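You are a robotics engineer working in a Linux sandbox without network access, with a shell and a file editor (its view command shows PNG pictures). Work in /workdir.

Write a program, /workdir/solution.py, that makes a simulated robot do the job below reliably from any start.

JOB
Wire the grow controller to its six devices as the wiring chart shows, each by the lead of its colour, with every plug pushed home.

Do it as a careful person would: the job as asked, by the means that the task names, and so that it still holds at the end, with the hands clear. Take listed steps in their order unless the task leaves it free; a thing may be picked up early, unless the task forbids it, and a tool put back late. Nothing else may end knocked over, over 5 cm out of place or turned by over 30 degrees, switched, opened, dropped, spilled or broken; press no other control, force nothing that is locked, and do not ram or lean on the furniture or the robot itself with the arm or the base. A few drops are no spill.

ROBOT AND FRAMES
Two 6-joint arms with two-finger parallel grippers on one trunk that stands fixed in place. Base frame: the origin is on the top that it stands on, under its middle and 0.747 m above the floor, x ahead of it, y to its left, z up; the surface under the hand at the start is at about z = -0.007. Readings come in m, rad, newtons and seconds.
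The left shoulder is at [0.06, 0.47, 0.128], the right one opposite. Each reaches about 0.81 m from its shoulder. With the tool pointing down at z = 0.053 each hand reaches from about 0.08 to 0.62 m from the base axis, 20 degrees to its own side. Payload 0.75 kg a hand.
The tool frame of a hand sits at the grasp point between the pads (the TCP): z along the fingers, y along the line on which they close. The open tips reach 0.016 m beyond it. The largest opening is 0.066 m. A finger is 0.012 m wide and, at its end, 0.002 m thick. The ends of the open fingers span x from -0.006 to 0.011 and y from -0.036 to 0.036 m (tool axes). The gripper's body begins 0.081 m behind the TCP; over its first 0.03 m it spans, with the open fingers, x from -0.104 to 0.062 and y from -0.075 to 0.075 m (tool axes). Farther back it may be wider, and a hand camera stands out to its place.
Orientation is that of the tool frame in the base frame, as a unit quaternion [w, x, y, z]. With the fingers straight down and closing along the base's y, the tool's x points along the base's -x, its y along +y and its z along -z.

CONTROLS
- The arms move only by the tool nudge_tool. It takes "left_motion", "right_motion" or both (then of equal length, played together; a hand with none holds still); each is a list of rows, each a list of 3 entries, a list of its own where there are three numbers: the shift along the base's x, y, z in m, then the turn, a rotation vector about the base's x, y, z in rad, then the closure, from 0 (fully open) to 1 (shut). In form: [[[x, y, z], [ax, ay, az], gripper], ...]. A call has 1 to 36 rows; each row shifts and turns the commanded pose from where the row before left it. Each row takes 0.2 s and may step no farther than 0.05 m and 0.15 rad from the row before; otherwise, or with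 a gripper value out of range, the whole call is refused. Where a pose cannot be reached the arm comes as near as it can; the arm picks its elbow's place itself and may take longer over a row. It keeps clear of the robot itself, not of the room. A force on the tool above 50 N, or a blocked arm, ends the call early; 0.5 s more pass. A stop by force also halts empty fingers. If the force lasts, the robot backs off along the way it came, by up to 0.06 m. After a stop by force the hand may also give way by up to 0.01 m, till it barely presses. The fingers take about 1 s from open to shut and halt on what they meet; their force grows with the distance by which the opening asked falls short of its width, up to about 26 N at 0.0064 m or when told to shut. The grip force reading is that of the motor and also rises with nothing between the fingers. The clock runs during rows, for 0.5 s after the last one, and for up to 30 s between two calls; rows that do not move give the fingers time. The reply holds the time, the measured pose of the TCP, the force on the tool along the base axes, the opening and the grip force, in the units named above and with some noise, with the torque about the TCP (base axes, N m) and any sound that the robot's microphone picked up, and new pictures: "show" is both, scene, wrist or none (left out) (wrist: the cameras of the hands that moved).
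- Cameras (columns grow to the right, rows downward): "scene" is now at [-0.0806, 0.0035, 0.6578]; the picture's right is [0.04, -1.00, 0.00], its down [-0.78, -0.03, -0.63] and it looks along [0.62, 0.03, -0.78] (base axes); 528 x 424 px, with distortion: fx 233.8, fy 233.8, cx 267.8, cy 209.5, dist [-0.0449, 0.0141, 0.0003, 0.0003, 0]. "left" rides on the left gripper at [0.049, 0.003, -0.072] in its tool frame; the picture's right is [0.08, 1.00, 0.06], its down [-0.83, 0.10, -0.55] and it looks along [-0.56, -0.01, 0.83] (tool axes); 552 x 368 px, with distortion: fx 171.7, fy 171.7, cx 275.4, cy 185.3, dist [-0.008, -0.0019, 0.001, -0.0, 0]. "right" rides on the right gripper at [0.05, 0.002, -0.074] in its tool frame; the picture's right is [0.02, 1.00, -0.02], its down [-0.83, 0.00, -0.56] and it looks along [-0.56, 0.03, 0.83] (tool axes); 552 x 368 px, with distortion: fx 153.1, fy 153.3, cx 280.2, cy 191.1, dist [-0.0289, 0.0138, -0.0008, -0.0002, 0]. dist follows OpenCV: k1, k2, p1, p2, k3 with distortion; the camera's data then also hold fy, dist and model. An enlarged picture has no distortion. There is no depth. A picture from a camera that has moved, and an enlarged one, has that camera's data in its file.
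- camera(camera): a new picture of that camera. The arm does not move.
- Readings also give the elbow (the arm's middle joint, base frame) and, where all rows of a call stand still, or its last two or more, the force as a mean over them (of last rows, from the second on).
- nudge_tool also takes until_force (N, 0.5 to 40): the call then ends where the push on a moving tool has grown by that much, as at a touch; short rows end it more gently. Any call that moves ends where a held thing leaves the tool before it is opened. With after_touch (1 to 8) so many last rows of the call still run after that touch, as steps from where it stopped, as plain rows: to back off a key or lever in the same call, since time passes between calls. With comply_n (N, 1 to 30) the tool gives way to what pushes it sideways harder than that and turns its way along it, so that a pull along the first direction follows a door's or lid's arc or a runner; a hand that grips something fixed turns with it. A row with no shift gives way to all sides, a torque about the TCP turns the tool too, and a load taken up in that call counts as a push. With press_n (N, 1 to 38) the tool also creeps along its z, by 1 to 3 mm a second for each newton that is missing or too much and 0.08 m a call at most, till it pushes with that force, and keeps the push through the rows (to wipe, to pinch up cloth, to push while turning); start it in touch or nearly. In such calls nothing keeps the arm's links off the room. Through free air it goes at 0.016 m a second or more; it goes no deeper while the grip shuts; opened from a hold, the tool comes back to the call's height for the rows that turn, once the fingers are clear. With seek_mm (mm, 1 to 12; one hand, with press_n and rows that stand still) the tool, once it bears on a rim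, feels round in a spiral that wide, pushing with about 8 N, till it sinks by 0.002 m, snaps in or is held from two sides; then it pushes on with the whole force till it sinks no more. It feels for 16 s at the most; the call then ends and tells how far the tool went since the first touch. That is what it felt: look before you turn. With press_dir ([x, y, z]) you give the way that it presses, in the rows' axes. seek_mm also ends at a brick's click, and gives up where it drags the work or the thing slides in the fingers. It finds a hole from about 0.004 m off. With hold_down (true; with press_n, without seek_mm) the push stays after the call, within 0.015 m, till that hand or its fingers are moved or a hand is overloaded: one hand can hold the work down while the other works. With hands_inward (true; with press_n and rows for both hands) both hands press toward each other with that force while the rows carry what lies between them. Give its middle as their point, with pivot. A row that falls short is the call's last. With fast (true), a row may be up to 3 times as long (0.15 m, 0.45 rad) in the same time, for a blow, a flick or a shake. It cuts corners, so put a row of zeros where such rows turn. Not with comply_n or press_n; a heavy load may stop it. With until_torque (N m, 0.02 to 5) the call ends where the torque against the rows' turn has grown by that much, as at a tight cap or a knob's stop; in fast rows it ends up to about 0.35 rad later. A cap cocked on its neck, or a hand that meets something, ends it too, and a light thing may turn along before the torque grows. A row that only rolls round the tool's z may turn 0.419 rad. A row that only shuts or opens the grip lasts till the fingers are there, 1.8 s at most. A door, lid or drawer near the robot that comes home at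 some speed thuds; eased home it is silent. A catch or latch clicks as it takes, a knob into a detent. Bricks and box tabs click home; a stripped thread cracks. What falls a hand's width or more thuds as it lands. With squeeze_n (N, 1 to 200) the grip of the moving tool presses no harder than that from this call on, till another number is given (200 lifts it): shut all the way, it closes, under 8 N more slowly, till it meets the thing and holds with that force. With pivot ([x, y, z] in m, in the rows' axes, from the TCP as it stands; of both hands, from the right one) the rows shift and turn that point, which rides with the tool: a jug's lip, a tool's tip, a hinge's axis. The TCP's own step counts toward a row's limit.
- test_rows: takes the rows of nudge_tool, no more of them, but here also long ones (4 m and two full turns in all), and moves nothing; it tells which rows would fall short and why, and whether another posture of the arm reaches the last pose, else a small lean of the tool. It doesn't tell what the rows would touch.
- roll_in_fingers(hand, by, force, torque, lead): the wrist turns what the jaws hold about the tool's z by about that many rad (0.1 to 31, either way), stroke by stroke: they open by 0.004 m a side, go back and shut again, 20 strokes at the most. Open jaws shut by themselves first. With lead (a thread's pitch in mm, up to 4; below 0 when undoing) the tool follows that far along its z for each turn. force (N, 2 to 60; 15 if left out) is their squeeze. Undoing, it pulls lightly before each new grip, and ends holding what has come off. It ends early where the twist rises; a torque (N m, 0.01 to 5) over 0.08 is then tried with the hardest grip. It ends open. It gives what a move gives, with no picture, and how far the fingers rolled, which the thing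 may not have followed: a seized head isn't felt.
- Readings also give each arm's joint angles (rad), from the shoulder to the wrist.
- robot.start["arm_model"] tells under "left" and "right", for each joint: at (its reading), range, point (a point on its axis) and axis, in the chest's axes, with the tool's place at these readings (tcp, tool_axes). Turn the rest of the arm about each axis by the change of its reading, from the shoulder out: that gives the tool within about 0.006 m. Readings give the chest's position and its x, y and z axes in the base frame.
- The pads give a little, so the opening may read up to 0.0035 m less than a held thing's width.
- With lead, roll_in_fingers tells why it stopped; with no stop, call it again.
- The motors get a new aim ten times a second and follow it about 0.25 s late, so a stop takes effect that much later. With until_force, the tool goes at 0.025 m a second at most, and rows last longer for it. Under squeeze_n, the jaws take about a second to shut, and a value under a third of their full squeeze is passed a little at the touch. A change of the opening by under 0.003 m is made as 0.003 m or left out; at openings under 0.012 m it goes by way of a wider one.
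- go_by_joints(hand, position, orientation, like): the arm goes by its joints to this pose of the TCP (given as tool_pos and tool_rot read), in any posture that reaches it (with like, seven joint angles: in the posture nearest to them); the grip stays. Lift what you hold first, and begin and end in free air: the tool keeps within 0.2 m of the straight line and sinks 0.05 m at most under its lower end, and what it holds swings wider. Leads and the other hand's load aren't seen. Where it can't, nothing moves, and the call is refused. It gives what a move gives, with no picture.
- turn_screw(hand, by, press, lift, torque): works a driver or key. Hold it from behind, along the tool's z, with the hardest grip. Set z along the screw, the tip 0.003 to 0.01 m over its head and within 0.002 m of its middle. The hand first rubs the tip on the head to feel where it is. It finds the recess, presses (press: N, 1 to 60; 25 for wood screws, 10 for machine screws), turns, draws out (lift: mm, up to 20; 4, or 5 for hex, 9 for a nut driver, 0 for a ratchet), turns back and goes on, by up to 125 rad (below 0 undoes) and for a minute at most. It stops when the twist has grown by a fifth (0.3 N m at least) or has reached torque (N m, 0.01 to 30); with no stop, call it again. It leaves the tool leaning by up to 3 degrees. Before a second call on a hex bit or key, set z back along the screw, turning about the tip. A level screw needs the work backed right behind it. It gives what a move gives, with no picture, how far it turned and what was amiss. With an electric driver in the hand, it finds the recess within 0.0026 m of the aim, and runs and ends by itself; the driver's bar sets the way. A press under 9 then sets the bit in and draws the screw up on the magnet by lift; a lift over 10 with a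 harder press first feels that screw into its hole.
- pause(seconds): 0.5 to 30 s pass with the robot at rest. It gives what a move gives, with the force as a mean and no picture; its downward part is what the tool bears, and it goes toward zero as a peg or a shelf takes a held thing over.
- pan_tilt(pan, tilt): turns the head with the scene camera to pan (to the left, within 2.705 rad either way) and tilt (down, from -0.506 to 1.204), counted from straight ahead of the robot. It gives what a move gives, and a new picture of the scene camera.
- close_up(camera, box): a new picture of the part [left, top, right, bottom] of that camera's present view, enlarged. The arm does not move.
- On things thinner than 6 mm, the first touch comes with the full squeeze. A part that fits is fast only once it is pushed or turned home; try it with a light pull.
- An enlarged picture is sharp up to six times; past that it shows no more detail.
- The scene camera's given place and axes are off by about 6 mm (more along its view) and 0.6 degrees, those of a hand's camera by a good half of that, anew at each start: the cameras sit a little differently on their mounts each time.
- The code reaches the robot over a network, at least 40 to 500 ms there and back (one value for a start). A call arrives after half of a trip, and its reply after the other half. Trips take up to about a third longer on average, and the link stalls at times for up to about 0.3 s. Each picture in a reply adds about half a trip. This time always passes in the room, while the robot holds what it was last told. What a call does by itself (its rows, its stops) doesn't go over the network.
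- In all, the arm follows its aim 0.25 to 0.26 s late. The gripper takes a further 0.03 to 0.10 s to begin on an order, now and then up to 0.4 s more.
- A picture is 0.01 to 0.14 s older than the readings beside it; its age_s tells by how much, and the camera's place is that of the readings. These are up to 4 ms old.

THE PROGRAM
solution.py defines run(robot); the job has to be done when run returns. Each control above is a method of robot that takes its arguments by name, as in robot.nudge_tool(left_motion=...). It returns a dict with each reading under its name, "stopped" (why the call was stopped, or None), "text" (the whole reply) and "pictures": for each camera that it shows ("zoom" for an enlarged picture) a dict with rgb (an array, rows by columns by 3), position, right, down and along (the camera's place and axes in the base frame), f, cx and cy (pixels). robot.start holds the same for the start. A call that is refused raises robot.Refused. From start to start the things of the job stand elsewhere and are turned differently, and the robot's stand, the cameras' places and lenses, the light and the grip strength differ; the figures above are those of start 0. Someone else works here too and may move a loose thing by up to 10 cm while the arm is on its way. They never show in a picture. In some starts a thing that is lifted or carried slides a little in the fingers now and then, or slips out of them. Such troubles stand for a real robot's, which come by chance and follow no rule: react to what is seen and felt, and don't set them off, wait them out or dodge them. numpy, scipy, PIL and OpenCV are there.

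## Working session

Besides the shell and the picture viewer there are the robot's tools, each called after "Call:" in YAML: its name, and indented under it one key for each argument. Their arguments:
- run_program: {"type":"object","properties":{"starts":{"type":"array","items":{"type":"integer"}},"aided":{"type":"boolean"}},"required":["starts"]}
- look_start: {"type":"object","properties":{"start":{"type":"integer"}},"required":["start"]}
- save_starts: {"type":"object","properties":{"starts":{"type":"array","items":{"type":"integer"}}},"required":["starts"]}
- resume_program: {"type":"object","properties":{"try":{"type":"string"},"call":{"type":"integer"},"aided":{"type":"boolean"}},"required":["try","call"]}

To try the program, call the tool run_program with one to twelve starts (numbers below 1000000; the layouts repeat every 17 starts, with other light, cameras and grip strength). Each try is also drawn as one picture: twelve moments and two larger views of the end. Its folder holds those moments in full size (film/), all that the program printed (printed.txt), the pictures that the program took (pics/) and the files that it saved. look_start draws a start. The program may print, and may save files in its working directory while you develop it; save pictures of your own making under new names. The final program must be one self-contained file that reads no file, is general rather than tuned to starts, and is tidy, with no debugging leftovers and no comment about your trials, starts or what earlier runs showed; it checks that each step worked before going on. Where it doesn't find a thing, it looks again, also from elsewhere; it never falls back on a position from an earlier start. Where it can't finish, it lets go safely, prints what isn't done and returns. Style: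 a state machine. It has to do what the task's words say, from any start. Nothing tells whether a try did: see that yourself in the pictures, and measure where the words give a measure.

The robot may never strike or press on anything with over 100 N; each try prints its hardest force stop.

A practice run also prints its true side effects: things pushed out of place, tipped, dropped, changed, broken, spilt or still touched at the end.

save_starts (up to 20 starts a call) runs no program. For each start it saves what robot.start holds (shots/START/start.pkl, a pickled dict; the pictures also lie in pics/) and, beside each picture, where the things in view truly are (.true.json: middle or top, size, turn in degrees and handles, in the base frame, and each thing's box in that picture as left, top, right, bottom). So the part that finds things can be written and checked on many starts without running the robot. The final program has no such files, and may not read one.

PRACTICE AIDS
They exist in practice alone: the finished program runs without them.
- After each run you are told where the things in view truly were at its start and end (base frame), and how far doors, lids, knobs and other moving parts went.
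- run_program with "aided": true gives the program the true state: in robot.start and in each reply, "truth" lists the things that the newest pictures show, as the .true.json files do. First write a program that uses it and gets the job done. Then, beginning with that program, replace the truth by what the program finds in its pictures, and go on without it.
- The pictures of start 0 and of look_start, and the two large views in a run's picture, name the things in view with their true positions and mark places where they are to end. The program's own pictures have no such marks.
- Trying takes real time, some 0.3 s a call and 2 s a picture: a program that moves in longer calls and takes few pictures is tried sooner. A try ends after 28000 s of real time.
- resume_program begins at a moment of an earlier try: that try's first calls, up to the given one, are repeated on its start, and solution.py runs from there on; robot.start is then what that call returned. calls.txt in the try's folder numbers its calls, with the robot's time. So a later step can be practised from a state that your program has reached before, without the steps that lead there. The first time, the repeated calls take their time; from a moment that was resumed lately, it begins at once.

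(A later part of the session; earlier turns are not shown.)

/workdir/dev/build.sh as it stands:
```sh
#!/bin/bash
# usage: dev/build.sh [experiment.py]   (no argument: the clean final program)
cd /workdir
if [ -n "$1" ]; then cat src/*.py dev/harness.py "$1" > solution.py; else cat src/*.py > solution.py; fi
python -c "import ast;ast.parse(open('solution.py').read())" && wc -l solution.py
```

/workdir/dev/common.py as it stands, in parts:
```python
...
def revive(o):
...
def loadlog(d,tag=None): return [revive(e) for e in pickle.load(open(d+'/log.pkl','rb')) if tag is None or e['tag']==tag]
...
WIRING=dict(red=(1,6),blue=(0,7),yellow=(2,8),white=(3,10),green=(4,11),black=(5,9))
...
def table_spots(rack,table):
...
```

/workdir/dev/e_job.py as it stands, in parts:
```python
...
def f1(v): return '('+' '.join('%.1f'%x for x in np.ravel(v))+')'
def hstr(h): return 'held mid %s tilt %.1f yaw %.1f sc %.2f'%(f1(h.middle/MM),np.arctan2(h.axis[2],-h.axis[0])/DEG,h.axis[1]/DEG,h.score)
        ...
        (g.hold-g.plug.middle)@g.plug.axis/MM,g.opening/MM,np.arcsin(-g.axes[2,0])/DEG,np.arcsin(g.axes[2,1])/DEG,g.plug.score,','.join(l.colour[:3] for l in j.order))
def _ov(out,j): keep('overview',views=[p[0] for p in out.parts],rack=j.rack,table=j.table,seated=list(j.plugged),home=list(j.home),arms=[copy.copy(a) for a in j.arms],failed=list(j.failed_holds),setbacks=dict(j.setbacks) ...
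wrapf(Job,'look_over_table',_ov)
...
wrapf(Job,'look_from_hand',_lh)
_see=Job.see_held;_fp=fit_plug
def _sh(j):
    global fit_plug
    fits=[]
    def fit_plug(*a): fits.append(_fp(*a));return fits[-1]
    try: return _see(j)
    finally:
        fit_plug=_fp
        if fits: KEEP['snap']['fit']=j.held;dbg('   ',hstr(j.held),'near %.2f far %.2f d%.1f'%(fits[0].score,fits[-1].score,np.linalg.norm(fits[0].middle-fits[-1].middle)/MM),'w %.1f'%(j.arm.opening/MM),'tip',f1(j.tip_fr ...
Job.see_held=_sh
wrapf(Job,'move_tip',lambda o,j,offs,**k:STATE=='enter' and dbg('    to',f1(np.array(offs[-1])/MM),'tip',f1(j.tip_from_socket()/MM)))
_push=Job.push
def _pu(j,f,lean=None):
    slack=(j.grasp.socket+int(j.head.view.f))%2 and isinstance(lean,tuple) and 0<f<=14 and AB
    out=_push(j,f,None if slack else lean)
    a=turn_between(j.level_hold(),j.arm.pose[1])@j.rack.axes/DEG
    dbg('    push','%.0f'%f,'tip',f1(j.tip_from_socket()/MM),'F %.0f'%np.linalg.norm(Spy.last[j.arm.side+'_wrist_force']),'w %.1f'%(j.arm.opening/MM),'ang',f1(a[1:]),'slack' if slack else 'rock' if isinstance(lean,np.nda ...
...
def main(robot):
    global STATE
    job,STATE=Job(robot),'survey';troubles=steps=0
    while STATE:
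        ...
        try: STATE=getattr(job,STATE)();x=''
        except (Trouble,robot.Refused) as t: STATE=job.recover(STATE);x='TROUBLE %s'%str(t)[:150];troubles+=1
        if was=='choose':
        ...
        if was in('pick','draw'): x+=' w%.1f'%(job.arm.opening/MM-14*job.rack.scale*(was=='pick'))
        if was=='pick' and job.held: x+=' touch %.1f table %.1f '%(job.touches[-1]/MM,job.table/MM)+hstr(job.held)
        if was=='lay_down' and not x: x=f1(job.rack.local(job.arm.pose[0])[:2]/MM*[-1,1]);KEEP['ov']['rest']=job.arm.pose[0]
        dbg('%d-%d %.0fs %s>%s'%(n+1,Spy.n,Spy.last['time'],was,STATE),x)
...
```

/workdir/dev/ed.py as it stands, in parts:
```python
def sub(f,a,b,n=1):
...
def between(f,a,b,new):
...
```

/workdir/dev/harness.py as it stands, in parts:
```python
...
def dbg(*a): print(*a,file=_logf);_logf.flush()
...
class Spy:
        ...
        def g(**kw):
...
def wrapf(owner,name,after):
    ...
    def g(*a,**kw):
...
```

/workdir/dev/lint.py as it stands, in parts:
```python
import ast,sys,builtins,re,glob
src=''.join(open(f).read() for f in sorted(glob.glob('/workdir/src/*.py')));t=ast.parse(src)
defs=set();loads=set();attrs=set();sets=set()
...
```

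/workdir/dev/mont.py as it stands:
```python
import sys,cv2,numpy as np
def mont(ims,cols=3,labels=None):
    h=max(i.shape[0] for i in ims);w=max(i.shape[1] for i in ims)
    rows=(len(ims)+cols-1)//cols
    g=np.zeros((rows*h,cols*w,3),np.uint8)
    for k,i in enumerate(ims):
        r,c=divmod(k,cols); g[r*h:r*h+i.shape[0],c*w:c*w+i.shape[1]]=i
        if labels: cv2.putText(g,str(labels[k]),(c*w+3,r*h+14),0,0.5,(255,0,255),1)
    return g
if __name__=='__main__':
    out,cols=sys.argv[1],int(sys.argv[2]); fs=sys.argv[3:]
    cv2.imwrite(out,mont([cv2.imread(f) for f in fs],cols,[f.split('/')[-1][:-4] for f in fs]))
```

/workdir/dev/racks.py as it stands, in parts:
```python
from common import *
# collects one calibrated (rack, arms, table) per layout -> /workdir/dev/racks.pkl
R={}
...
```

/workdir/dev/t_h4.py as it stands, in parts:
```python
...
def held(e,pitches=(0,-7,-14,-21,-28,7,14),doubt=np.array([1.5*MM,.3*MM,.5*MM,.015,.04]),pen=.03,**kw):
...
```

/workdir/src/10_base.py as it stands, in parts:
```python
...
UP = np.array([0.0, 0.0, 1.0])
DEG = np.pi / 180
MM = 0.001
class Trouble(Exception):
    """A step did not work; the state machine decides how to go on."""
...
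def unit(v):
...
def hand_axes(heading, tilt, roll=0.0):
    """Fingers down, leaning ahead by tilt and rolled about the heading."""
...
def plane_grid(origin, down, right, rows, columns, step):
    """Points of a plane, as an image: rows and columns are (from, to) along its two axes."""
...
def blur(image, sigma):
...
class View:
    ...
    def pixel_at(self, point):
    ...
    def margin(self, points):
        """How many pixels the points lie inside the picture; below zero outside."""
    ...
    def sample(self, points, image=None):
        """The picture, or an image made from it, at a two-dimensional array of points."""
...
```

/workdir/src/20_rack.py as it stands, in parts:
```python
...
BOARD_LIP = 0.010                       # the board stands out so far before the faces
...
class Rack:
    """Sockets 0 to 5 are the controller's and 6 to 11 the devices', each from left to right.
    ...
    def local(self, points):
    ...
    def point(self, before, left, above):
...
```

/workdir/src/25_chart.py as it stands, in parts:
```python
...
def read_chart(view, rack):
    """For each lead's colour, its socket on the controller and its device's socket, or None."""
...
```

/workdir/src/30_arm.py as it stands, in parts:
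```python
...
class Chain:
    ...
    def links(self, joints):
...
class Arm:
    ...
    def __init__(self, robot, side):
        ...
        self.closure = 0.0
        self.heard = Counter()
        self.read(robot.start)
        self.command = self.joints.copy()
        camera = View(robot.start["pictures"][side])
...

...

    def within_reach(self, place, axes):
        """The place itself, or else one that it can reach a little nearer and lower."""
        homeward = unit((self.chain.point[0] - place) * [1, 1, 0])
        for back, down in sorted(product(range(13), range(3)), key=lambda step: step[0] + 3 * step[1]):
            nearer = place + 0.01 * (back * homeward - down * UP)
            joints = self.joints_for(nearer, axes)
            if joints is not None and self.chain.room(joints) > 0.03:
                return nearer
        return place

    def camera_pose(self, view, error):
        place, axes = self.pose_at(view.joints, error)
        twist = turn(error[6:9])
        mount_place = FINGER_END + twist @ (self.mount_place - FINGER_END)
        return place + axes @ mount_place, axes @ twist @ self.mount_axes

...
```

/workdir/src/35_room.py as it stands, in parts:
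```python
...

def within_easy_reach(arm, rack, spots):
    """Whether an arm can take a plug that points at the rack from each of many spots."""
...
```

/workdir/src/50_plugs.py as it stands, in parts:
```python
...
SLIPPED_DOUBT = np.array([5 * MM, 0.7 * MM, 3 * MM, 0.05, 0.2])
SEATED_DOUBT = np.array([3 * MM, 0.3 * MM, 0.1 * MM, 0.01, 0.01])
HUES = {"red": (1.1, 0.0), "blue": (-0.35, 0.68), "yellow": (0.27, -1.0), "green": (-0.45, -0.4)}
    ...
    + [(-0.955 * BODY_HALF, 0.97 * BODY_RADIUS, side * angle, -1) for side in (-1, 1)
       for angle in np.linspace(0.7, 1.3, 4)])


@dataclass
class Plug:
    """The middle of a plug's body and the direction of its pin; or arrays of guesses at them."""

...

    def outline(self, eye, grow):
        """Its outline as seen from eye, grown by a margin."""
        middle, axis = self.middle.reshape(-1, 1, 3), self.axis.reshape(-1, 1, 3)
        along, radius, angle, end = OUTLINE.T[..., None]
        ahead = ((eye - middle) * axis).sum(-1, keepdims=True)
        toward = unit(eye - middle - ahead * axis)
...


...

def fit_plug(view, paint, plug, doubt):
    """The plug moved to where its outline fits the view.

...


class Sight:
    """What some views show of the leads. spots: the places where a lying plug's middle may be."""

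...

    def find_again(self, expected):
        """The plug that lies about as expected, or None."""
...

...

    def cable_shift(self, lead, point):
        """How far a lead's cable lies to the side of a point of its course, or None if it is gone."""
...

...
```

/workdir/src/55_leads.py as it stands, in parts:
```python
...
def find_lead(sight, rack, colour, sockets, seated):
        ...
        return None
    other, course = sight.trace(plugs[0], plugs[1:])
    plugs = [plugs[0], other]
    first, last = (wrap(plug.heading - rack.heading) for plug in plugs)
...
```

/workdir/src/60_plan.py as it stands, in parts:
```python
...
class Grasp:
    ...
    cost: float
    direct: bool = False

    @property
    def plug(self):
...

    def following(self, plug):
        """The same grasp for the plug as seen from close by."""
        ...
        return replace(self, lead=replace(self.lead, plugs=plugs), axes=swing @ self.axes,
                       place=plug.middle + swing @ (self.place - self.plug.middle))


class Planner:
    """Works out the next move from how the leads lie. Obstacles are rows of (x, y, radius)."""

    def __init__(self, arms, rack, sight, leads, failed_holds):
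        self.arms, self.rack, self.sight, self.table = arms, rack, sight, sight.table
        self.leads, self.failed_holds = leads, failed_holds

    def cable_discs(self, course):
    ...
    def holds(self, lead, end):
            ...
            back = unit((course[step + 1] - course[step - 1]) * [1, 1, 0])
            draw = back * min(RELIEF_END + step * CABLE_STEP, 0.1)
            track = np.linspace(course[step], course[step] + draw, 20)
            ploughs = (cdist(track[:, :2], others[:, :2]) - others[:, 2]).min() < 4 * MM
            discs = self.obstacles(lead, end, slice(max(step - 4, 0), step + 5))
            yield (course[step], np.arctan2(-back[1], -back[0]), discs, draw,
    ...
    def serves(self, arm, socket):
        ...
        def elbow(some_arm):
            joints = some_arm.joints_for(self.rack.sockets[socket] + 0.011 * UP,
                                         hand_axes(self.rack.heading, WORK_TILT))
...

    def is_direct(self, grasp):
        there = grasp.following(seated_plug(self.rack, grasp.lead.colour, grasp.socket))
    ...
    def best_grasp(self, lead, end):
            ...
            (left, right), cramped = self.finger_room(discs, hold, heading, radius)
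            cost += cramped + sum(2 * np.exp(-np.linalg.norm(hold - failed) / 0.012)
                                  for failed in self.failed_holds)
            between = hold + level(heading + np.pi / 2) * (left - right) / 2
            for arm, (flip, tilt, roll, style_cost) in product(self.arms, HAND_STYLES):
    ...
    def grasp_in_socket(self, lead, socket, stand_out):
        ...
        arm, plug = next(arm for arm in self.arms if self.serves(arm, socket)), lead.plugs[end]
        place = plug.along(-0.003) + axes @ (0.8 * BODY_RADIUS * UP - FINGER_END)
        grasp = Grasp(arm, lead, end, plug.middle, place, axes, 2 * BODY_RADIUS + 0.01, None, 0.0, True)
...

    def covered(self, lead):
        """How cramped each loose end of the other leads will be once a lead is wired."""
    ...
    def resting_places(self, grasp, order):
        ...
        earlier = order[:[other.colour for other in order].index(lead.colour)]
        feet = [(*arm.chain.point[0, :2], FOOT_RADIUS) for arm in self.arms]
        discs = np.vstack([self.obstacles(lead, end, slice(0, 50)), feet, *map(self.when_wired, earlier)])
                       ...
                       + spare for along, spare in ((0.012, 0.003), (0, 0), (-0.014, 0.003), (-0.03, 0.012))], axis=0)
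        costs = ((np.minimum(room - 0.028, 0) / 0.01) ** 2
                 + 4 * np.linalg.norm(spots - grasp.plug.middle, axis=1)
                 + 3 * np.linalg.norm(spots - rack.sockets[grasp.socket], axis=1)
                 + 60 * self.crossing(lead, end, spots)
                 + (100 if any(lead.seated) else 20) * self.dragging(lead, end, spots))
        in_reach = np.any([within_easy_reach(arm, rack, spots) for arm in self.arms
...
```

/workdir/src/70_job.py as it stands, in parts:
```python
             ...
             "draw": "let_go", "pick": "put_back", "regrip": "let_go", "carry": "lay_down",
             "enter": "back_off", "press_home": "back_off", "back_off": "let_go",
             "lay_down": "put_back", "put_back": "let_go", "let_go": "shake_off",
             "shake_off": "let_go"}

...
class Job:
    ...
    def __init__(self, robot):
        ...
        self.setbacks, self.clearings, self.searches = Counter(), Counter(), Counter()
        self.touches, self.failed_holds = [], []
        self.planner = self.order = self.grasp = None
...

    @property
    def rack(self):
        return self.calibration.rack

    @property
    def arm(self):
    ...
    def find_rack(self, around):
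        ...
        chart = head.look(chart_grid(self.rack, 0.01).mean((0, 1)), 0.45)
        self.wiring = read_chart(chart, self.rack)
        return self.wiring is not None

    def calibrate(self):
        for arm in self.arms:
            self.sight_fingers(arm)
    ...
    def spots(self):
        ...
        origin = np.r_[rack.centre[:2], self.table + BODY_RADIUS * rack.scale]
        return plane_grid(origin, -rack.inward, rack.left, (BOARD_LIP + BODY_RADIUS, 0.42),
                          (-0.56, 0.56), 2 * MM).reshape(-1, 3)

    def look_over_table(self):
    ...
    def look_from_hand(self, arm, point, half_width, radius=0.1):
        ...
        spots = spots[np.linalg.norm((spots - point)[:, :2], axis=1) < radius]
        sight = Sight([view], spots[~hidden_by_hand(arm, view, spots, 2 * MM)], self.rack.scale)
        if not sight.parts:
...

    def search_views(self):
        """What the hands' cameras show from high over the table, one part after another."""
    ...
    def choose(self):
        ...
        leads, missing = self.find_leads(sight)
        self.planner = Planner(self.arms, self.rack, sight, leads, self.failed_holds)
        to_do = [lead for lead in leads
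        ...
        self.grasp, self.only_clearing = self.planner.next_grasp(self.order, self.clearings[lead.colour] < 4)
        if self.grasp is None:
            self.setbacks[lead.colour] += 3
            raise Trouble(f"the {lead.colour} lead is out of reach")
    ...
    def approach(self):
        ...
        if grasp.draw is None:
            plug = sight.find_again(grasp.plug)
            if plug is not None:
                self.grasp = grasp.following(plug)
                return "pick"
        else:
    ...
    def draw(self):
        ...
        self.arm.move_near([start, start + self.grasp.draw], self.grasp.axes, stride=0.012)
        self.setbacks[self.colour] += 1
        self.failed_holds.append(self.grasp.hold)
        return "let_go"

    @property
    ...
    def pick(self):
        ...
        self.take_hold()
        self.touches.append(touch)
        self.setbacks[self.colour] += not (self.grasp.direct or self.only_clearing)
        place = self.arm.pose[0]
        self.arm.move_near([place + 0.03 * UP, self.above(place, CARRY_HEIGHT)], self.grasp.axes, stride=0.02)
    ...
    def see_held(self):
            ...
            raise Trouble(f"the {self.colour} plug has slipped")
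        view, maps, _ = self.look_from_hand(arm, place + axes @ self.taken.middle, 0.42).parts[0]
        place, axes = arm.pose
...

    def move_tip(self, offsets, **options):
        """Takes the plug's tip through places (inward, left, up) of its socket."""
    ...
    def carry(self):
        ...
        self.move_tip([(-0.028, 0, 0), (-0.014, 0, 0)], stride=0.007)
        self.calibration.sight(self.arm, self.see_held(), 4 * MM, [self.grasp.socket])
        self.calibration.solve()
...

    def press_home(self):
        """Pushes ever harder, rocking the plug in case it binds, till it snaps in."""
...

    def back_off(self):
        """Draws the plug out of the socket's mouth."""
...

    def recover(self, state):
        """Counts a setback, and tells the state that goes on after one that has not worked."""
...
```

```bash
cd /workdir && cat dev/ed.py && cat > /tmp/e1.py <<'EOF'
import sys;sys.path.insert(0,'/workdir/dev')
from ed import *
P='50_plugs.py'
sub(P,'''SEATED_DOUBT =''','''RAISED_DOUBT = np.array([4 * MM, 3 * MM, 3 * MM, 0.2, 0.2])
SEATED_DOUBT =''')
sub(P,'''       for angle in np.linspace(0.7, 1.3, 4)])
''','''       for angle in np.linspace(0.7, 1.3, 4)])

# Likewise the outer and the inner edge of the body's back, which is brighter than its sides.
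BACK_RIM = np.array([(-0.95 * BODY_HALF, 0.0069, angle, 1) for angle in np.linspace(-1, 1, 12)])
RELIEF_FOOT = np.array([(-BODY_HALF, 0.0041, angle, 1) for angle in np.linspace(-1, 1, 6)])
''')
sub(P,'''    def outline(self, eye, grow):
        """Its outline as seen from eye, grown by a margin."""
        middle, axis = self.middle.reshape(-1, 1, 3), self.axis.reshape(-1, 1, 3)
        along, radius, angle, end = OUTLINE.T[..., None]
''','''    def propped(self, pitch):
        """The level plug as it lies when one of its ends is propped up."""
        up = unit(UP - self.axis[2] * self.axis)
        shift = abs(np.sin(pitch)) * up + 0.6 * min(np.sin(pitch), 0) * self.axis
        return replace(self, middle=self.middle + BODY_HALF * shift,
                       axis=np.cos(pitch) * self.axis + np.sin(pitch) * up)

    def outline(self, eye, grow, points=OUTLINE):
        """Its outline as seen from eye, grown by a margin."""
        middle, axis = self.middle.reshape(-1, 1, 3), self.axis.reshape(-1, 1, 3)
        along, radius, angle, end = points.T[..., None]
''')
between(P,'def fit_plug(','class Sight:','''def edge_score(step, painted=1):
    """How well an outline lies on edges. step tells how paint and colour change across points."""
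    rise = step(OUTLINE)
    return (painted * rise[..., 0] + np.tanh(3 * np.linalg.norm(rise[..., 1:], axis=2))).mean(1) / 2


def close_score(step):
    """The same for a close view from behind, where the relief may stand before the body."""
    brighter = np.hstack([step(BACK_RIM), -step(RELIEF_FOOT)])[..., 1:].mean(2)
    return edge_score(step, OUTLINE[:, 0] > -BODY_HALF) + 0.3 * np.tanh(5 * brighter).mean(1)


def step_across(view, image, guesses, gap, points):
    inside, outside = (view.sample(guesses.outline(view.place, grow, points), image)
                       for grow in (-gap, gap))
    return inside - outside


def fit_plug(view, paint, plug, doubt, judge=edge_score):
    """The plug moved to where its outline fits the view.

    doubt: how far it may be off along its axis, sideways and upward, and in yaw and pitch.
    """
    side = unit(np.cross(UP, plug.axis))
    frame = np.array([plug.axis, side, np.cross(plug.axis, side)])
    pixel = view.pixel_at(plug.middle)
    layers = np.dstack([paint, np.log(view.rgb + 8.0)])
    draws = np.random.default_rng(0).normal(size=(500, 5))
    mean, spread = np.zeros(5), np.eye(5)
    for gap in np.geomspace(1.2 * MM, max(0.15 * MM, pixel), 9):
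        steps = mean + draws @ spread.T
        moves = steps * doubt
        guesses = replace(plug, middle=plug.middle + moves[:, :3] @ frame,
                          axis=unit(plug.axis + moves[:, 3:] @ frame[1:]))
        scores = judge(partial(step_across, view, blur(layers, 0.7 * gap / pixel), guesses, gap))
        scores = scores - 0.004 * (steps ** 2).sum(1)
        best = np.argsort(-scores)[:40]
        spread = np.linalg.cholesky(2 * np.cov(steps[best].T) + 1e-6 * np.eye(5))
        mean = steps[best].mean(0)
    return replace(plug, middle=guesses.middle[best].mean(0), axis=unit(guesses.axis[best].mean(0)),
                   score=scores[best[0]])


def likeliest(plugs):
    return max(plugs, key=lambda plug: plug.score)


''')
between(P,'    def find_again(','    def cable_shift(','''    def fit(self, plug, doubt, judge=edge_score):
        view, maps, _ = max(self.parts, key=lambda part: part[0].margin(plug.middle))
        return fit_plug(view, maps[plug.colour], plug, doubt, judge)

    def find_again(self, expected, eye):
        """The plug that was seen from eye: on the table, or else resting on other leads; or None."""
        near = (plug for plug in self.plugs(expected.colour) if plug.axis @ expected.axis > 0.85
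                and np.linalg.norm(plug.middle - expected.middle) < 0.01)
        lying = next(near, None) or self.fit(expected, LYING_DOUBT)
        ray = (eye - expected.middle) / (eye - expected.middle)[2]
        raised = likeliest(self.fit(replace(expected, middle=expected.middle + rise * ray), RAISED_DOUBT)
                           for rise in (0.01, 0.02, 0.03, 0.04))
        if raised.middle[2] > expected.middle[2] + 9 * MM and raised.score > max(lying.score + 0.15, 0.62):
            return raised
        return lying if lying.score > 0.45 else None

    def find_held(self, taken):
        """The plug in the fingers, and whether it has slid from how it was taken off the table."""
        fit = partial(self.fit, judge=close_score)
        propped = likeliest(fit(taken.propped(pitch * DEG), HELD_DOUBT * [2, 1, 2, 1, 1])
                            for pitch in (8, -8, -16, -24))
        firm = likeliest([fit(taken, HELD_DOUBT), replace(propped, score=propped.score - 0.03)])
        loose = fit(fit(taken, SLIPPED_DOUBT), HELD_DOUBT)
        return (loose, True) if loose.score > firm.score + 0.12 else (firm, False)

    def stand_out(self, seated):
        """How far a plug stands out from where it is when seated, or None if it is not there."""
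        if self.paint(np.linspace(seated.along(0.005), seated.along(-0.03), 20), seated.colour).mean() < 0.5:
            return None
        plug = self.fit(seated, SEATED_DOUBT)
        return (seated.middle - plug.middle) @ seated.axis if plug.score > 0.43 else None

    def held_stand_out(self, seated):
        """The same for a plug that is still in the fingers."""
        plug = likeliest(self.fit(replace(seated, middle=seated.along(-out)), HELD_DOUBT * 1.5, close_score)
                         for out in (0.003, 0.007))
        return (seated.middle - plug.middle) @ seated.axis if plug.score > 0.45 else None

''')

A='30_arm.py'
sub(A,'''        self.heard = Counter()
''','''        self.heard = Counter()
        self.wall_side, self.elbow_limit = np.zeros(3), np.inf
''')
between(A,'    def within_reach(','    def camera_pose(','''    def within_reach(self, place, axes):
        """The place itself, or else one a little nearer, lower or farther from the wall."""
        homeward = unit((self.chain.point[0] - place) * [1, 1, 0])
        shifts = [back * homeward - down * UP for back, down in product(range(13), range(3))]
        shifts += [-aside * self.wall_side for aside in range(1, 10)]
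        for shift in sorted(shifts, key=lambda shift: np.linalg.norm(shift[:2]) - 3 * shift[2]):
            joints = self.joints_for(place + 0.01 * shift, axes)
            if joints is not None and self.chain.room(joints) > 0.03:
                elbow = self.chain.links(joints + self.error[:6])[2][2]
                if elbow @ self.wall_side < self.elbow_limit:
                    return place + 0.01 * shift
        return place

''')

R='35_room.py'
s=open('/workdir/src/'+R).read()
s=s[:s.index('def within_easy_reach')]+'''def footprints(arms):
    """What the robot stands on, as rows of (x, y, radius)."""
    return np.array([(0, 0, POLE_RADIUS), *((*arm.chain.point[0, :2], FOOT_RADIUS) for arm in arms)])


def room_round(points, discs):
    """How far each point lies, seen from above, from the nearest of some discs (x, y, radius)."""
    return (cdist(points[:, :2], discs[:, :2]) - discs[:, 2]).min(1)


def within_easy_reach(arm, rack, spots):
    """Whether an arm can take a plug that points at the rack from each of many spots."""
    shoulder = arm.chain.point[0] * [1, 1, 0]
    to_wrist = (spots - 0.07 * rack.inward) * [1, 1, 0] - shoulder
    distance = np.linalg.norm(to_wrist, axis=1)
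    passing = np.clip(to_wrist @ -shoulder / distance ** 2, 0, 1)
    from_pole = np.linalg.norm(shoulder + passing[:, None] * to_wrist, axis=1)
    return (distance > 0.17) & (distance < 0.56) & (from_pole > POLE_RADIUS + LINK_RADIUS + 0.025)


'''
open('/workdir/src/'+R,'w').write(s)

L='60_plan.py'
sub(L,'''    def following(self, plug):''','''    @property
    def kind(self):
        return self.lead.colour, self.draw is None

    def following(self, plug):''')
sub(L,'''                       place=plug.middle + swing @ (self.place - self.plug.middle))
''','''                       place=plug.middle + swing @ (self.place - self.plug.middle))

    def off_the_table(self, plug):
        """The like grasp, with the fingers wide and even, for a plug that is up in the air."""
        grasp = self.following(plug)
        return replace(grasp, place=plug.middle + grasp.axes @ (0.9 * BODY_RADIUS * UP - FINGER_END),
                       opening=2 * BODY_RADIUS + 0.01, direct=False, on_table=False)
''')
sub(L,'''    direct: bool = False
''','''    direct: bool = False
    on_table: bool = True
''')
sub(L,'''    def __init__(self, arms, rack, sight, leads, failed_holds):''','''    def __init__(self, arms, rack, sight, leads, fruitless):''')
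sub(L,'''        self.leads, self.failed_holds = leads, failed_holds
''','''        self.leads, self.fruitless = leads, fruitless

    def tried_before(self, kind, points):
        """How often grasps of a kind about these points have not led to a seated plug."""
        return sum(np.exp(-np.linalg.norm(points - grasp.hold, axis=-1) / 0.015)
                   for grasp in self.fruitless if grasp.kind == kind)
''')
between(L,'''            draw = back * min(''','''            discs = self.obstacles(lead, end, slice(max''','''            track = course[step] + np.outer(np.arange(0, min(RELIEF_END + step * CABLE_STEP, 0.1), 0.003), back)
            if lead.seated[1 - end]:
                tether = 0.9 * (len(course) - 1 - step) * CABLE_STEP
                track = track[np.logical_and.accumulate(np.linalg.norm(track - course[-1], axis=1) < tether)]
            if len(track) < 7:
                continue
            draw, ploughs = track[-1] - track[0], room_round(track, others).min() < 4 * MM
''')
between(L,'''            joints = some_arm.joints_for(''','''    def is_direct(''','''            joints = some_arm.joints_for(place, hand_axes(self.rack.heading, WORK_TILT))
            return -np.inf if joints is None else joints[2] + some_arm.error[2]

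        place = self.rack.sockets[socket] - BODY_HALF * self.rack.inward + 0.008 * UP
        return elbow(arm) >= min(0.7, max(map(elbow, self.arms)))

''')
sub(L,'''            cost += cramped + sum(2 * np.exp(-np.linalg.norm(hold - failed) / 0.012)
                                  for failed in self.failed_holds)
''','''            cost += cramped + 2 * self.tried_before((lead.colour, draw is None), hold)
''')
between(L,'''        place = plug.along(-0.003) + axes''','''    def covered(''','''        grasp = Grasp(arm, lead, end, plug.middle, plug.middle, axes, 0.0, None, 0.0)
        return grasp.off_the_table(replace(plug, middle=plug.middle - stand_out * plug.axis))

''')
between(L,'''        feet = [(''','''        costs = ((np.min''','''        discs = np.vstack([self.obstacles(lead, end, slice(0, 50)), footprints(self.arms),
                           *map(self.when_wired, earlier)])
        room = np.min([room_round(spots + along * rack.inward, discs) + spare
                       for along, spare in ((0.012, 0.003), (0, 0), (-0.014, 0.003), (-0.03, 0.012))], axis=0)
''')
sub(L,'''                 + 60 * self.crossing(lead, end, spots)
''','''                 + 60 * self.crossing(lead, end, spots) + 2 * self.tried_before(grasp.kind, spots)
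''')

J='70_job.py'
sub(J,'''             "enter": "back_off", "press_home": "back_off", "back_off": "let_go",
             "lay_down": "put_back", "put_back": "let_go", "let_go": "shake_off",
             "shake_off": "let_go"}''','''             "enter": "back_off", "press_home": "grip_behind", "grip_behind": "back_off",
             "shove_home": "let_go", "back_off": "let_go", "lay_down": "put_back",
             "put_back": "let_go", "let_go": "shake_off", "shake_off": "let_go"}''')
sub(J,'self.touches, self.failed_holds = [], []','''self.touches = []               # the heights at which fingers have met the table
        self.fruitless = []             # the grasps that have not led to a seated plug''')
sub(J,'''        self.wiring = read_chart(chart, self.rack)
''','''        self.wiring = read_chart(chart, self.rack)
        for arm in self.arms:
            arm.wall_side = self.rack.left
            arm.elbow_limit = self.rack.centre @ self.rack.left + SIDE_ROOM - LINK_RADIUS - 8 * MM
''')
sub(J,'''        return plane_grid(origin, -rack.inward, rack.left, (BOARD_LIP + BODY_RADIUS, 0.42),
                          (-0.56, 0.56), 2 * MM).reshape(-1, 3)
''','''        spots = plane_grid(origin, -rack.inward, rack.left, (BOARD_LIP + BODY_RADIUS, 0.42),
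                           (-0.56, 0.56), 2 * MM).reshape(-1, 3)
        return spots[room_round(spots, footprints(self.arms)) > -0.01]
''')
sub(J,'leads, self.failed_holds)','leads, self.fruitless)')
sub(J,'''            plug = sight.find_again(grasp.plug)
            if plug is not None:
                self.grasp = grasp.following(plug)
''','''            plug = sight.find_again(grasp.plug, self.head.view.place)
            if plug is not None:
                raised = plug.middle[2] > grasp.plug.middle[2] + 5 * MM
                self.grasp = grasp.off_the_table(plug) if raised else grasp.following(plug)
''')
sub(J,'''        self.setbacks[self.colour] += 1
        self.failed_holds.append(self.grasp.hold)
        return "let_go"
''','''        self.note_setback()
        return "let_go"
''')
sub(J,'''        self.touches.append(touch)
        self.setbacks[self.colour] += not (self.grasp.direct or self.only_clearing)
''','''        if self.grasp.on_table and touch < self.table + 4 * MM:
            self.touches.append(touch)
        if not (self.grasp.direct or self.only_clearing):
            self.note_setback()
''')
between(J,'''        view, maps, _ = self.look_from_hand(arm, place + axes @ self.taken.middle''','''    @property
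    def pin_length''','''        sight = self.look_from_hand(arm, place + axes @ self.taken.middle, 0.42)
        place, axes = arm.pose
        plug, has_slid = sight.find_held(
            replace(self.taken, middle=place + axes @ self.taken.middle, axis=axes @ self.taken.axis))
        self.held = replace(plug, middle=(plug.middle - place) @ axes, axis=plug.axis @ axes)
        if has_slid:
            raise Trouble(f"the {self.colour} plug has slid in the fingers")
        return sight.parts[0][0]

''')
between(J,'''    def move_tip(''','''        self.calibration.sight(self.arm, self.see_held()''','''    def poses_for_tip(self, *offsets):
        """The tool's places and axes that put the plug's tip inward of, left of and above its socket."""
        axes = self.level_hold()
        places = self.rack.sockets[self.grasp.socket] + np.array(offsets) @ self.rack.axes.T
        return places - axes @ self.tip_in_hand(), axes

    def move_tip(self, offsets, **options):
        self.arm.move(*self.poses_for_tip(*offsets), **options)

    def carry(self):
        self.arm.move_near(*self.poses_for_tip((-0.035, 0, 0.03)), stride=0.025)
        self.see_held()
        self.move_tip([(-0.025, 0, 0), (-0.014, 0, 0)], stride=0.007)
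''')
between(J,'''    def press_home(self):''','''    def back_off(self):''','''    def snap_in(self, pushes, overrun):
        """Pushes till the plug snaps in; stops where the hand gets so far beyond its place without."""
        self.push_until(pushes, lambda depth: depth > self.pin_length + overrun)
        if not self.arm.heard.pop("snap", 0):
            self.push(0)
            raise Trouble(f"the {self.colour} plug has not snapped in")
        self.push(12)
        self.push(0)
        self.plugged[self.grasp.socket] = 1.5 * MM
        self.home.add(self.grasp.socket)
        return "let_go"

    def press_home(self):
        """Pushes ever harder, rocking the plug in case it binds, as long as the pads hold it."""
        before_fingers = (self.held.along(BODY_HALF) - FINGER_END) @ self.held.axis - 4.5 * MM
        self.arm.open_to(0.0)
        return self.snap_in(straight(8, 10, 12, 14) + rocking(14, 2) + straight(17) + rocking(17, 4),
                            min(2 * MM, before_fingers))

    def grip_behind(self):
        """Shifts the fingers onto the relief, where they bear on the body's back and cannot slide."""
        arm, rack = self.arm, self.rack
        seated = seated_plug(rack, self.colour, self.grasp.socket)
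        stand_out = self.look_from_hand(arm, seated.along(-0.01), 0.55).held_stand_out(seated)
        if stand_out is None or stand_out > self.pin_length - 2 * MM:
            raise Trouble(f"the {self.colour} plug is not in its socket")
        arm.grip(arm.opening + 0.007)
        axes, depth = hand_axes(rack.heading, WORK_TILT), self.pin_length - stand_out
        ahead = (BODY_HALF + 4.5 * MM) * rack.inward + 5 * MM * UP
        self.held = replace(seated, middle=FINGER_END + ahead @ axes, axis=rack.inward @ axes)
        self.move_tip([(depth - 0.012, 0, 0), (depth - 0.002, 0, 0)], stride=0.003, trust=0.5)
        arm.grip(PLUG_GRIP)
        return "shove_home"

    def shove_home(self):
        return self.snap_in(straight(4, 8, 11, 14, 17) + rocking(17, 3) + straight(20, 23, 26), 5 * MM)

''')
sub(J,'''    def recover(self, state):''','''    def note_setback(self):
        self.setbacks[self.colour] += 1
        self.fruitless.append(self.grasp)

    def recover(self, state):''')
between(J,'''        if self.grasp is None:
            return FALLBACKS[state]''','''            return "let_go"
        return FALLBACKS[state]''','''        if self.grasp is None or state == "press_home":
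            return FALLBACKS[state]
        self.note_setback()
        needs_plug = FALLBACKS[state] in ("back_off", "lay_down", "put_back")
        if needs_plug and not (self.held and PLUG_GRIP + MM < self.arm.opening < 2.4 * BODY_RADIUS):
''')
EOF
python /tmp/e1.py && python dev/lint.py
```

```text
def sub(f,a,b,n=1):
    f='/workdir/'+(f if '/' in f else 'src/'+f);s=open(f).read();assert s.count(a)>=1,(f,a);open(f,'w').write(s.replace(a,b,n))
def between(f,a,b,new):
    f='/workdir/'+(f if '/' in f else 'src/'+f);s=open(f).read();i=s.index(a);j=s.index(b,i) if b else len(s);open(f,'w').write(s[:i]+new+s[j:])
undefined set() | self.? set() | unused {'approach', 'regrip', 'grip_behind', 'lay_down', 'press_home', 'pick', 'put_back', 'choose', 'back_off', 'enter', 'carry', 'let_go', 'calibrate', 'survey', 'shake_off', 'shove_home'} | long 1
```

```bash
cd /workdir && cat > /tmp/e2.py <<'EOF'
import sys;sys.path.insert(0,'/workdir/dev')
from ed import *
sub('55_leads.py','''    other, course = sight.trace(plugs[0], plugs[1:])
''','''    span = CABLE_LENGTH + 2 * RELIEF_END
    other, course = sight.trace(
        plugs[0], [plug for plug in plugs[1:] if np.linalg.norm(plug.middle - plugs[0].middle) < span])
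''')
between('70_job.py','''        sight = Sight([view], spots[~hidden''','''    def search_views''','''        spots = spots[~hidden_by_hand(arm, view, spots, 2 * MM) & (view.margin(spots) > 0)]
        if not len(spots):
            raise Trouble(f"the {arm.side} camera does not show the table")
        return Sight([view], spots, self.rack.scale)

''')
EOF
python /tmp/e2.py; cat > dev/t_reach.py <<'EOF'
from common import *
R,arms=pickle.load(open('/workdir/dev/racks.pkl','rb'));arms=revive(arms);ims=[];lab=[]
for a in arms: a.error=np.zeros(15)
for k in (4,6,13,5,12,0,8,11):
    rack=Rack(R[k]);o=rack.point(0,0,-.03);g=plane_grid(o,-rack.inward,-rack.left,(.06,.26),(-.44,.44),.02);S=g.reshape(-1,3)
    for arm in arms:
        ok=np.array([[reachable(arm,rack,s+(ax:=hand_axes(rack.heading+h*DEG,t*DEG))@(.007*UP-FINGER_END),ax,.005) for h,t in((0,20),(-20,15),(20,15))] for s in S]).mean(1)
        e=within_easy_reach(arm,rack,S)&(room_round(S,footprints(arms))>.01);im=np.stack([255*e*(ok==1),255*ok,255*e*(ok<1)],1).reshape(g.shape).astype(np.uint8)
        ims.append(cv2.resize(im,None,fx=9,fy=9,interpolation=0));lab.append('%d %s'%(k,arm.side));print(k,arm.side,int((e&(ok<1)).sum()),int((e&(ok==0)).sum()),int((~e&(ok==1)).sum()),int(e.sum()))
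# wall on the way
arm=arms[0]
for k in sorted(R):
    rack=Rack(R[k]);arm.wall_side=rack.left;arm.elbow_limit=rack.centre@rack.left+SIDE_ROOM-LINK_RADIUS-8*MM;ax=hand_axes(rack.heading,WORK_TILT);home=rack.sockets[6]-.013*rack.inward-ax@[.004,0,.0095]
    way=[(rack.point(.1,.15,.045),hand_axes(rack.heading+.5,WORK_TILT)),(home-.044*rack.inward+.03*UP,ax),(home-.034*rack.inward,ax),(home,ax),(home+.03*UP,ax),(rack.point(.06,rack.local(home)[1],.1),ax),(np.array([.3,.37,.28]),hand_axes(0,0))]
    q=arm.joints_for(*way[0]);o=[]
    for p,a in way[1:]:
        p2=arm.within_reach(p,a);path=arm.path(q,p2,a,.02);q=path[-1];o.append('%.0f(%.0f)'%(max(rack.local(arm.chain.links(x)[2][2])[1] for x in path)/MM,np.linalg.norm(p2-p)/MM))
    print(k,*o)
EOF
python dev/t_reach.py
```

```text
4 left 5 2 84 140
4 right 9 4 56 122
6 left 4 1 56 138
6 right 5 2 74 129
13 left 2 0 58 141
13 right 1 0 59 177
5 left 0 0 30 218
5 right 0 0 92 189
12 left 0 0 25 206
12 right 0 0 96 181
0 left 0 0 31 231
0 right 0 0 33 268
8 left 0 0 41 279
8 right 0 0 57 191
11 left 1 0 79 166
11 right 1 0 52 191
0 479(0) 471(0) 458(0) 464(0) 501(0) 520(0)
1 422(0) 416(0) 405(0) 408(0) 436(0) 438(0)
2 492(0) 481(0) 460(0) 466(0) 518(0) 515(0)
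3 450(0) 444(0) 435(0) 439(0) 464(0) 493(0)
4 416(0) 408(0) 396(0) 398(0) 430(0) 428(0)
5 457(0) 451(0) 442(0) 447(0) 472(0) 511(0)
6 485(0) 474(0) 456(0) 461(0) 508(0) 505(0)
7 465(0) 458(0) 446(0) 452(0) 485(0) 506(0)
8 351(0) 350(0) 348(0) 349(0) 355(0) 365(0)
9 459(0) 453(0) 442(0) 447(0) 477(0) 501(0)
10 448(0) 441(0) 430(0) 435(0) 466(0) 478(0)
11 506(0) 492(0) 465(0) 471(0) 534(0) 525(0)
12 466(0) 460(0) 451(0) 455(0) 481(0) 520(0)
13 546(30) 551(0) 541(0) 544(10) 551(60) 545(0)
14 535(0) 521(0) 494(0) 502(0) 545(30) 540(0)
15 475(0) 467(0) 454(0) 459(0) 495(0) 508(0)
16 489(0) 478(0) 458(0) 464(0) 516(0) 514(0)
```

```bash
cd /workdir && cat > /tmp/e3.py <<'EOF'
import sys;sys.path.insert(0,'/workdir/dev')
from ed import *
E='dev/e_job.py'
sub(E,'failed=list(j.failed_holds),','')
between(E,'_see=Job.see_held',"wrapf(Job,'move_tip'",'''_see=Job.see_held
def _sh(j):
    h=j.held
    try: return _see(j)
    finally:
        if j.held is not h: KEEP['snap']['fit']=j.held;dbg('   ',hstr(j.held),'w %.1f'%(j.arm.opening/MM),'tip',f1(j.tip_from_socket()/MM))
Job.see_held=_sh
def _fit(out,s,plug,doubt,*a,**k):
    if STATE=='grip_behind': dbg('    in socket: out %.1f sc %.2f'%(-(out.along(BODY_HALF)-JOB.rack.sockets[JOB.grasp.socket])@JOB.rack.inward/MM,out.score));KEEP['snap']['found']=max([out,KEEP['snap'].get('found',out)],key=lambda p:p.score)
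wrapf(Sight,'fit',_fit)
''')
sub(E,"STATE=='enter' and dbg","STATE in('enter','grip_behind') and dbg")
between(E,"    slack=(j.grasp","    a=turn_between","    slack=False;out=_push(j,f,lean)\n")
sub(E,"AB=True\n",'''FORCE_BEHIND=True
_ph=Job.press_home
Job.press_home=lambda j:j.snap_in(straight(7),2*MM) if FORCE_BEHIND and (j.grasp.socket+int(j.head.view.f))%3==0 and not j.setbacks[j.colour] else _ph(j)
''')
sub(E,"global STATE\n    job,STATE=Job(robot),'survey';","global STATE,JOB\n    job,STATE=Job(robot),'survey';JOB=job;")
sub(E,"x='TROUBLE %s'%str(t)[:150];troubles+=1","x='TROUBLE %s'%str(t)[:150];troubles+=was!='press_home'")
sub(E,"job.touches[-1]/MM","(job.touches or [0])[-1]/MM")
sub(E,"        if was=='lay_down'","        if was=='grip_behind': x+=' w%.1f'%(job.arm.opening/MM)\n        if was=='lay_down'")
EOF
python /tmp/e3.py && dev/build.sh dev/e_job.py && cat dev/sum.py && cat > dev/t_smoke.py <<'EOF'
from common import *
V=revive(pickle.load(open('/tmp/hv.pkl','rb')));eye=np.array([-.08,.003,.658]);t=time.time()
for e in V[::6]+[e for e in V if not e.get('found')]:
    rack=Rack(e['rack'].shape);p=e['plug'];v=e['view']
    spots=table_spots(rack,e['table']);spots=spots[np.linalg.norm((spots-p.middle)[:,:2],axis=1)<.1]
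    S=Sight([v],spots[~hidden_by_hand(e['arm'],v,spots,2*MM)],rack.scale)
    if not S.parts: continue
    f=S.find_again(p,eye)
    if f is None or not e.get('found') or f.score<.6: print(e['run'],e['call'],p.colour,f and ((f.middle-p.middle)/MM,round(f.score,2)))
print(time.time()-t)
for e in loadlog('/workdir/runs/024_start56','overview')[10:16]+loadlog('/workdir/runs/024_start55','overview')[20:24]:
    rack=Rack(e['rack'].shape);S=Sight(e['views'],table_spots(rack,e['table']),rack.scale)
    leads=[find_lead(S,rack,c,WIRING[c],e['seated']) for c in WIRING];P=Planner(e['arms'],rack,S,leads,[e['grasp']]*0)
    order=P.order([l for l in leads if not all(l.seated)],Counter());g,c=P.next_grasp(order,True)
    print(e['call'],g.arm.side,g.lead.colour,g.socket,'%.1f'%g.cost,g.direct,g.draw,rack.local(P.resting_places(g,order)[0])/MM,[S.stand_out(seated_plug(rack,c,s)) is not None for c in WIRING for s in WIRING[c] if s in e['seated']].count(False))
EOF
python dev/t_smoke.py
```

```text
2052 solution.py
import sys,re,glob
# compact digest of tries: one line per pick.  sum.py RUN.. [-a all lines, else only irregular ones]
full='-a' in sys.argv
for d in [g for a in sys.argv[1:] if a[0]!='-' for g in sorted(glob.glob('/workdir/runs/%s*'%a if '_' not in a else '/workdir/runs/'+a),key=lambda g:int(re.search(r'start(\d+)',g)[1]))]:
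    lines=[''];end=''
    for l in open(d+'/log.txt'):
        l=l.rstrip();m=re.match(r'(\d+)-(\d+) (\d+)s (\w+)>(\w+) ?(.*)',l)
        if m:
            a,b,t,s0,s1,x=m.groups()
            if s0=='choose': lines.append(b+' '+x.split(' |')[0]+':')
            elif 'TROUBLE' in x: lines[-1]+=' !%s@%s %s'%(s0,b,re.sub(r'the |lead |fingers |is |it was ','',x[8:])[:26]+''.join(re.findall(r' w-?\d\S*',x)))
            elif s0 in('pick','draw'): lines[-1]+=' '+x.split()[0]
            elif s0=='lay_down': lines[-1]+=' lay'+re.sub(r'\.\d','',x)
            elif s0 not in('approach','carry','enter','press_home','let_go','survey','calibrate','recover','finish'): lines[-1]+=' '+s0
        elif l.startswith('    to (3'): lines[-1]+='>'
        elif l.startswith('    to'): lines[-1]+='.'
        elif 'heard' in l:
            h=l.split('heard: ')[1]
            if h!='snap': lines[-1]+=' !'+h[:20]+'@'+l.split(']')[0].split('[')[1]
        elif l.startswith('    push') and l.endswith('snap'): lines[-1]+=' '+l.split()[1]+'N/'+l.split('(')[1].split()[0]+'!'*(float(l.split()[1])>14 or 'rock' in l)
        elif l.startswith('    push') and 'rock' in l: lines[-1]+='~'
        elif l.startswith('calls'): end+=l
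        elif l.startswith('HOME'): end=l.split(' out')[0]+' '
        elif 'Error' in l or l.startswith(('UNSEATED','SEARCH')): lines[-1]+=' !'+l
        elif 'STOP' in l: lines[-1]+=' !STOP'
    s=int(re.search(r'start(\d+)',d)[1]);print('==',d[14:],'L%d'%(s%17),end,'picks',len(lines)-2,'clear',sum('CLEAR' in l for l in lines),'snaps',sum('N/' in l for l in lines))
    for l in lines:
        if l and(full or '!' in l or 'DRAW' in l or l.split(':')[-1].count('>')>1): print(l[:230])
024_50 469 white None
024_50 571 white None
024_53 298 black None
024_56 532 red None
024_62 361 green None
024_62 456 black (array([-0.89, -1.21,  0.  ]), np.float64(0.59))
024_50 429 white (array([-16.51,  -4.02,  24.06]), np.float64(0.81))
024_50 439 white (array([-16.74,  -4.16,  24.5 ]), np.float64(0.82))
024_50 449 white None
024_50 459 white (array([-16.61,  -4.28,  24.25]), np.float64(0.81))
024_50 469 white None
024_50 541 white None
024_50 551 white None
024_50 561 white None
024_50 571 white None
024_50 581 white None
024_50 591 white None
024_53 280 black None
024_53 289 black None
024_53 298 black None
024_53 307 black None
024_53 358 white (array([-0.14,  0.25,  0.  ]), np.float64(0.88))
024_56 441 red (array([-9.71, -2.64, 12.4 ]), np.float64(0.83))
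024_56 522 red (array([-9.46, -1.94, 12.71]), np.float64(0.84))
024_62 436 black (array([-0.76, -0.61,  0.  ]), np.float64(0.63))
024_62 446 black (array([-0.65, -0.76,  0.  ]), np.float64(0.63))
024_62 456 black (array([-0.89, -1.21,  0.  ]), np.float64(0.59))
28.207043647766113
305 right yellow 2 0.1 True None [-60.    82.   -29.76] 0
333 left red 6 0.1 True None [-120.    214.    -29.79] 0
362 left red 1 3.2 False [-0.02  0.03  0.  ] [-60.   118.   -29.77] 0
377 left red 1 0.1 True None [-60.   118.   -29.77] 0
392 left red 1 0.1 True None [-102.    196.    -29.77] 0
407 left red 1 0.1 True None [-120.    226.    -29.77] 0
576 left yellow 2 0.1 True None [-162.    172.    -29.72] 0
606 left yellow 8 0.1 True None [-132.    196.    -29.77] 0
635 left white 10 2.5 False None [-72.   -14.   -29.72] 0
652 left white 10 2.5 False None [-72.  -14.  -29.7] 0
```

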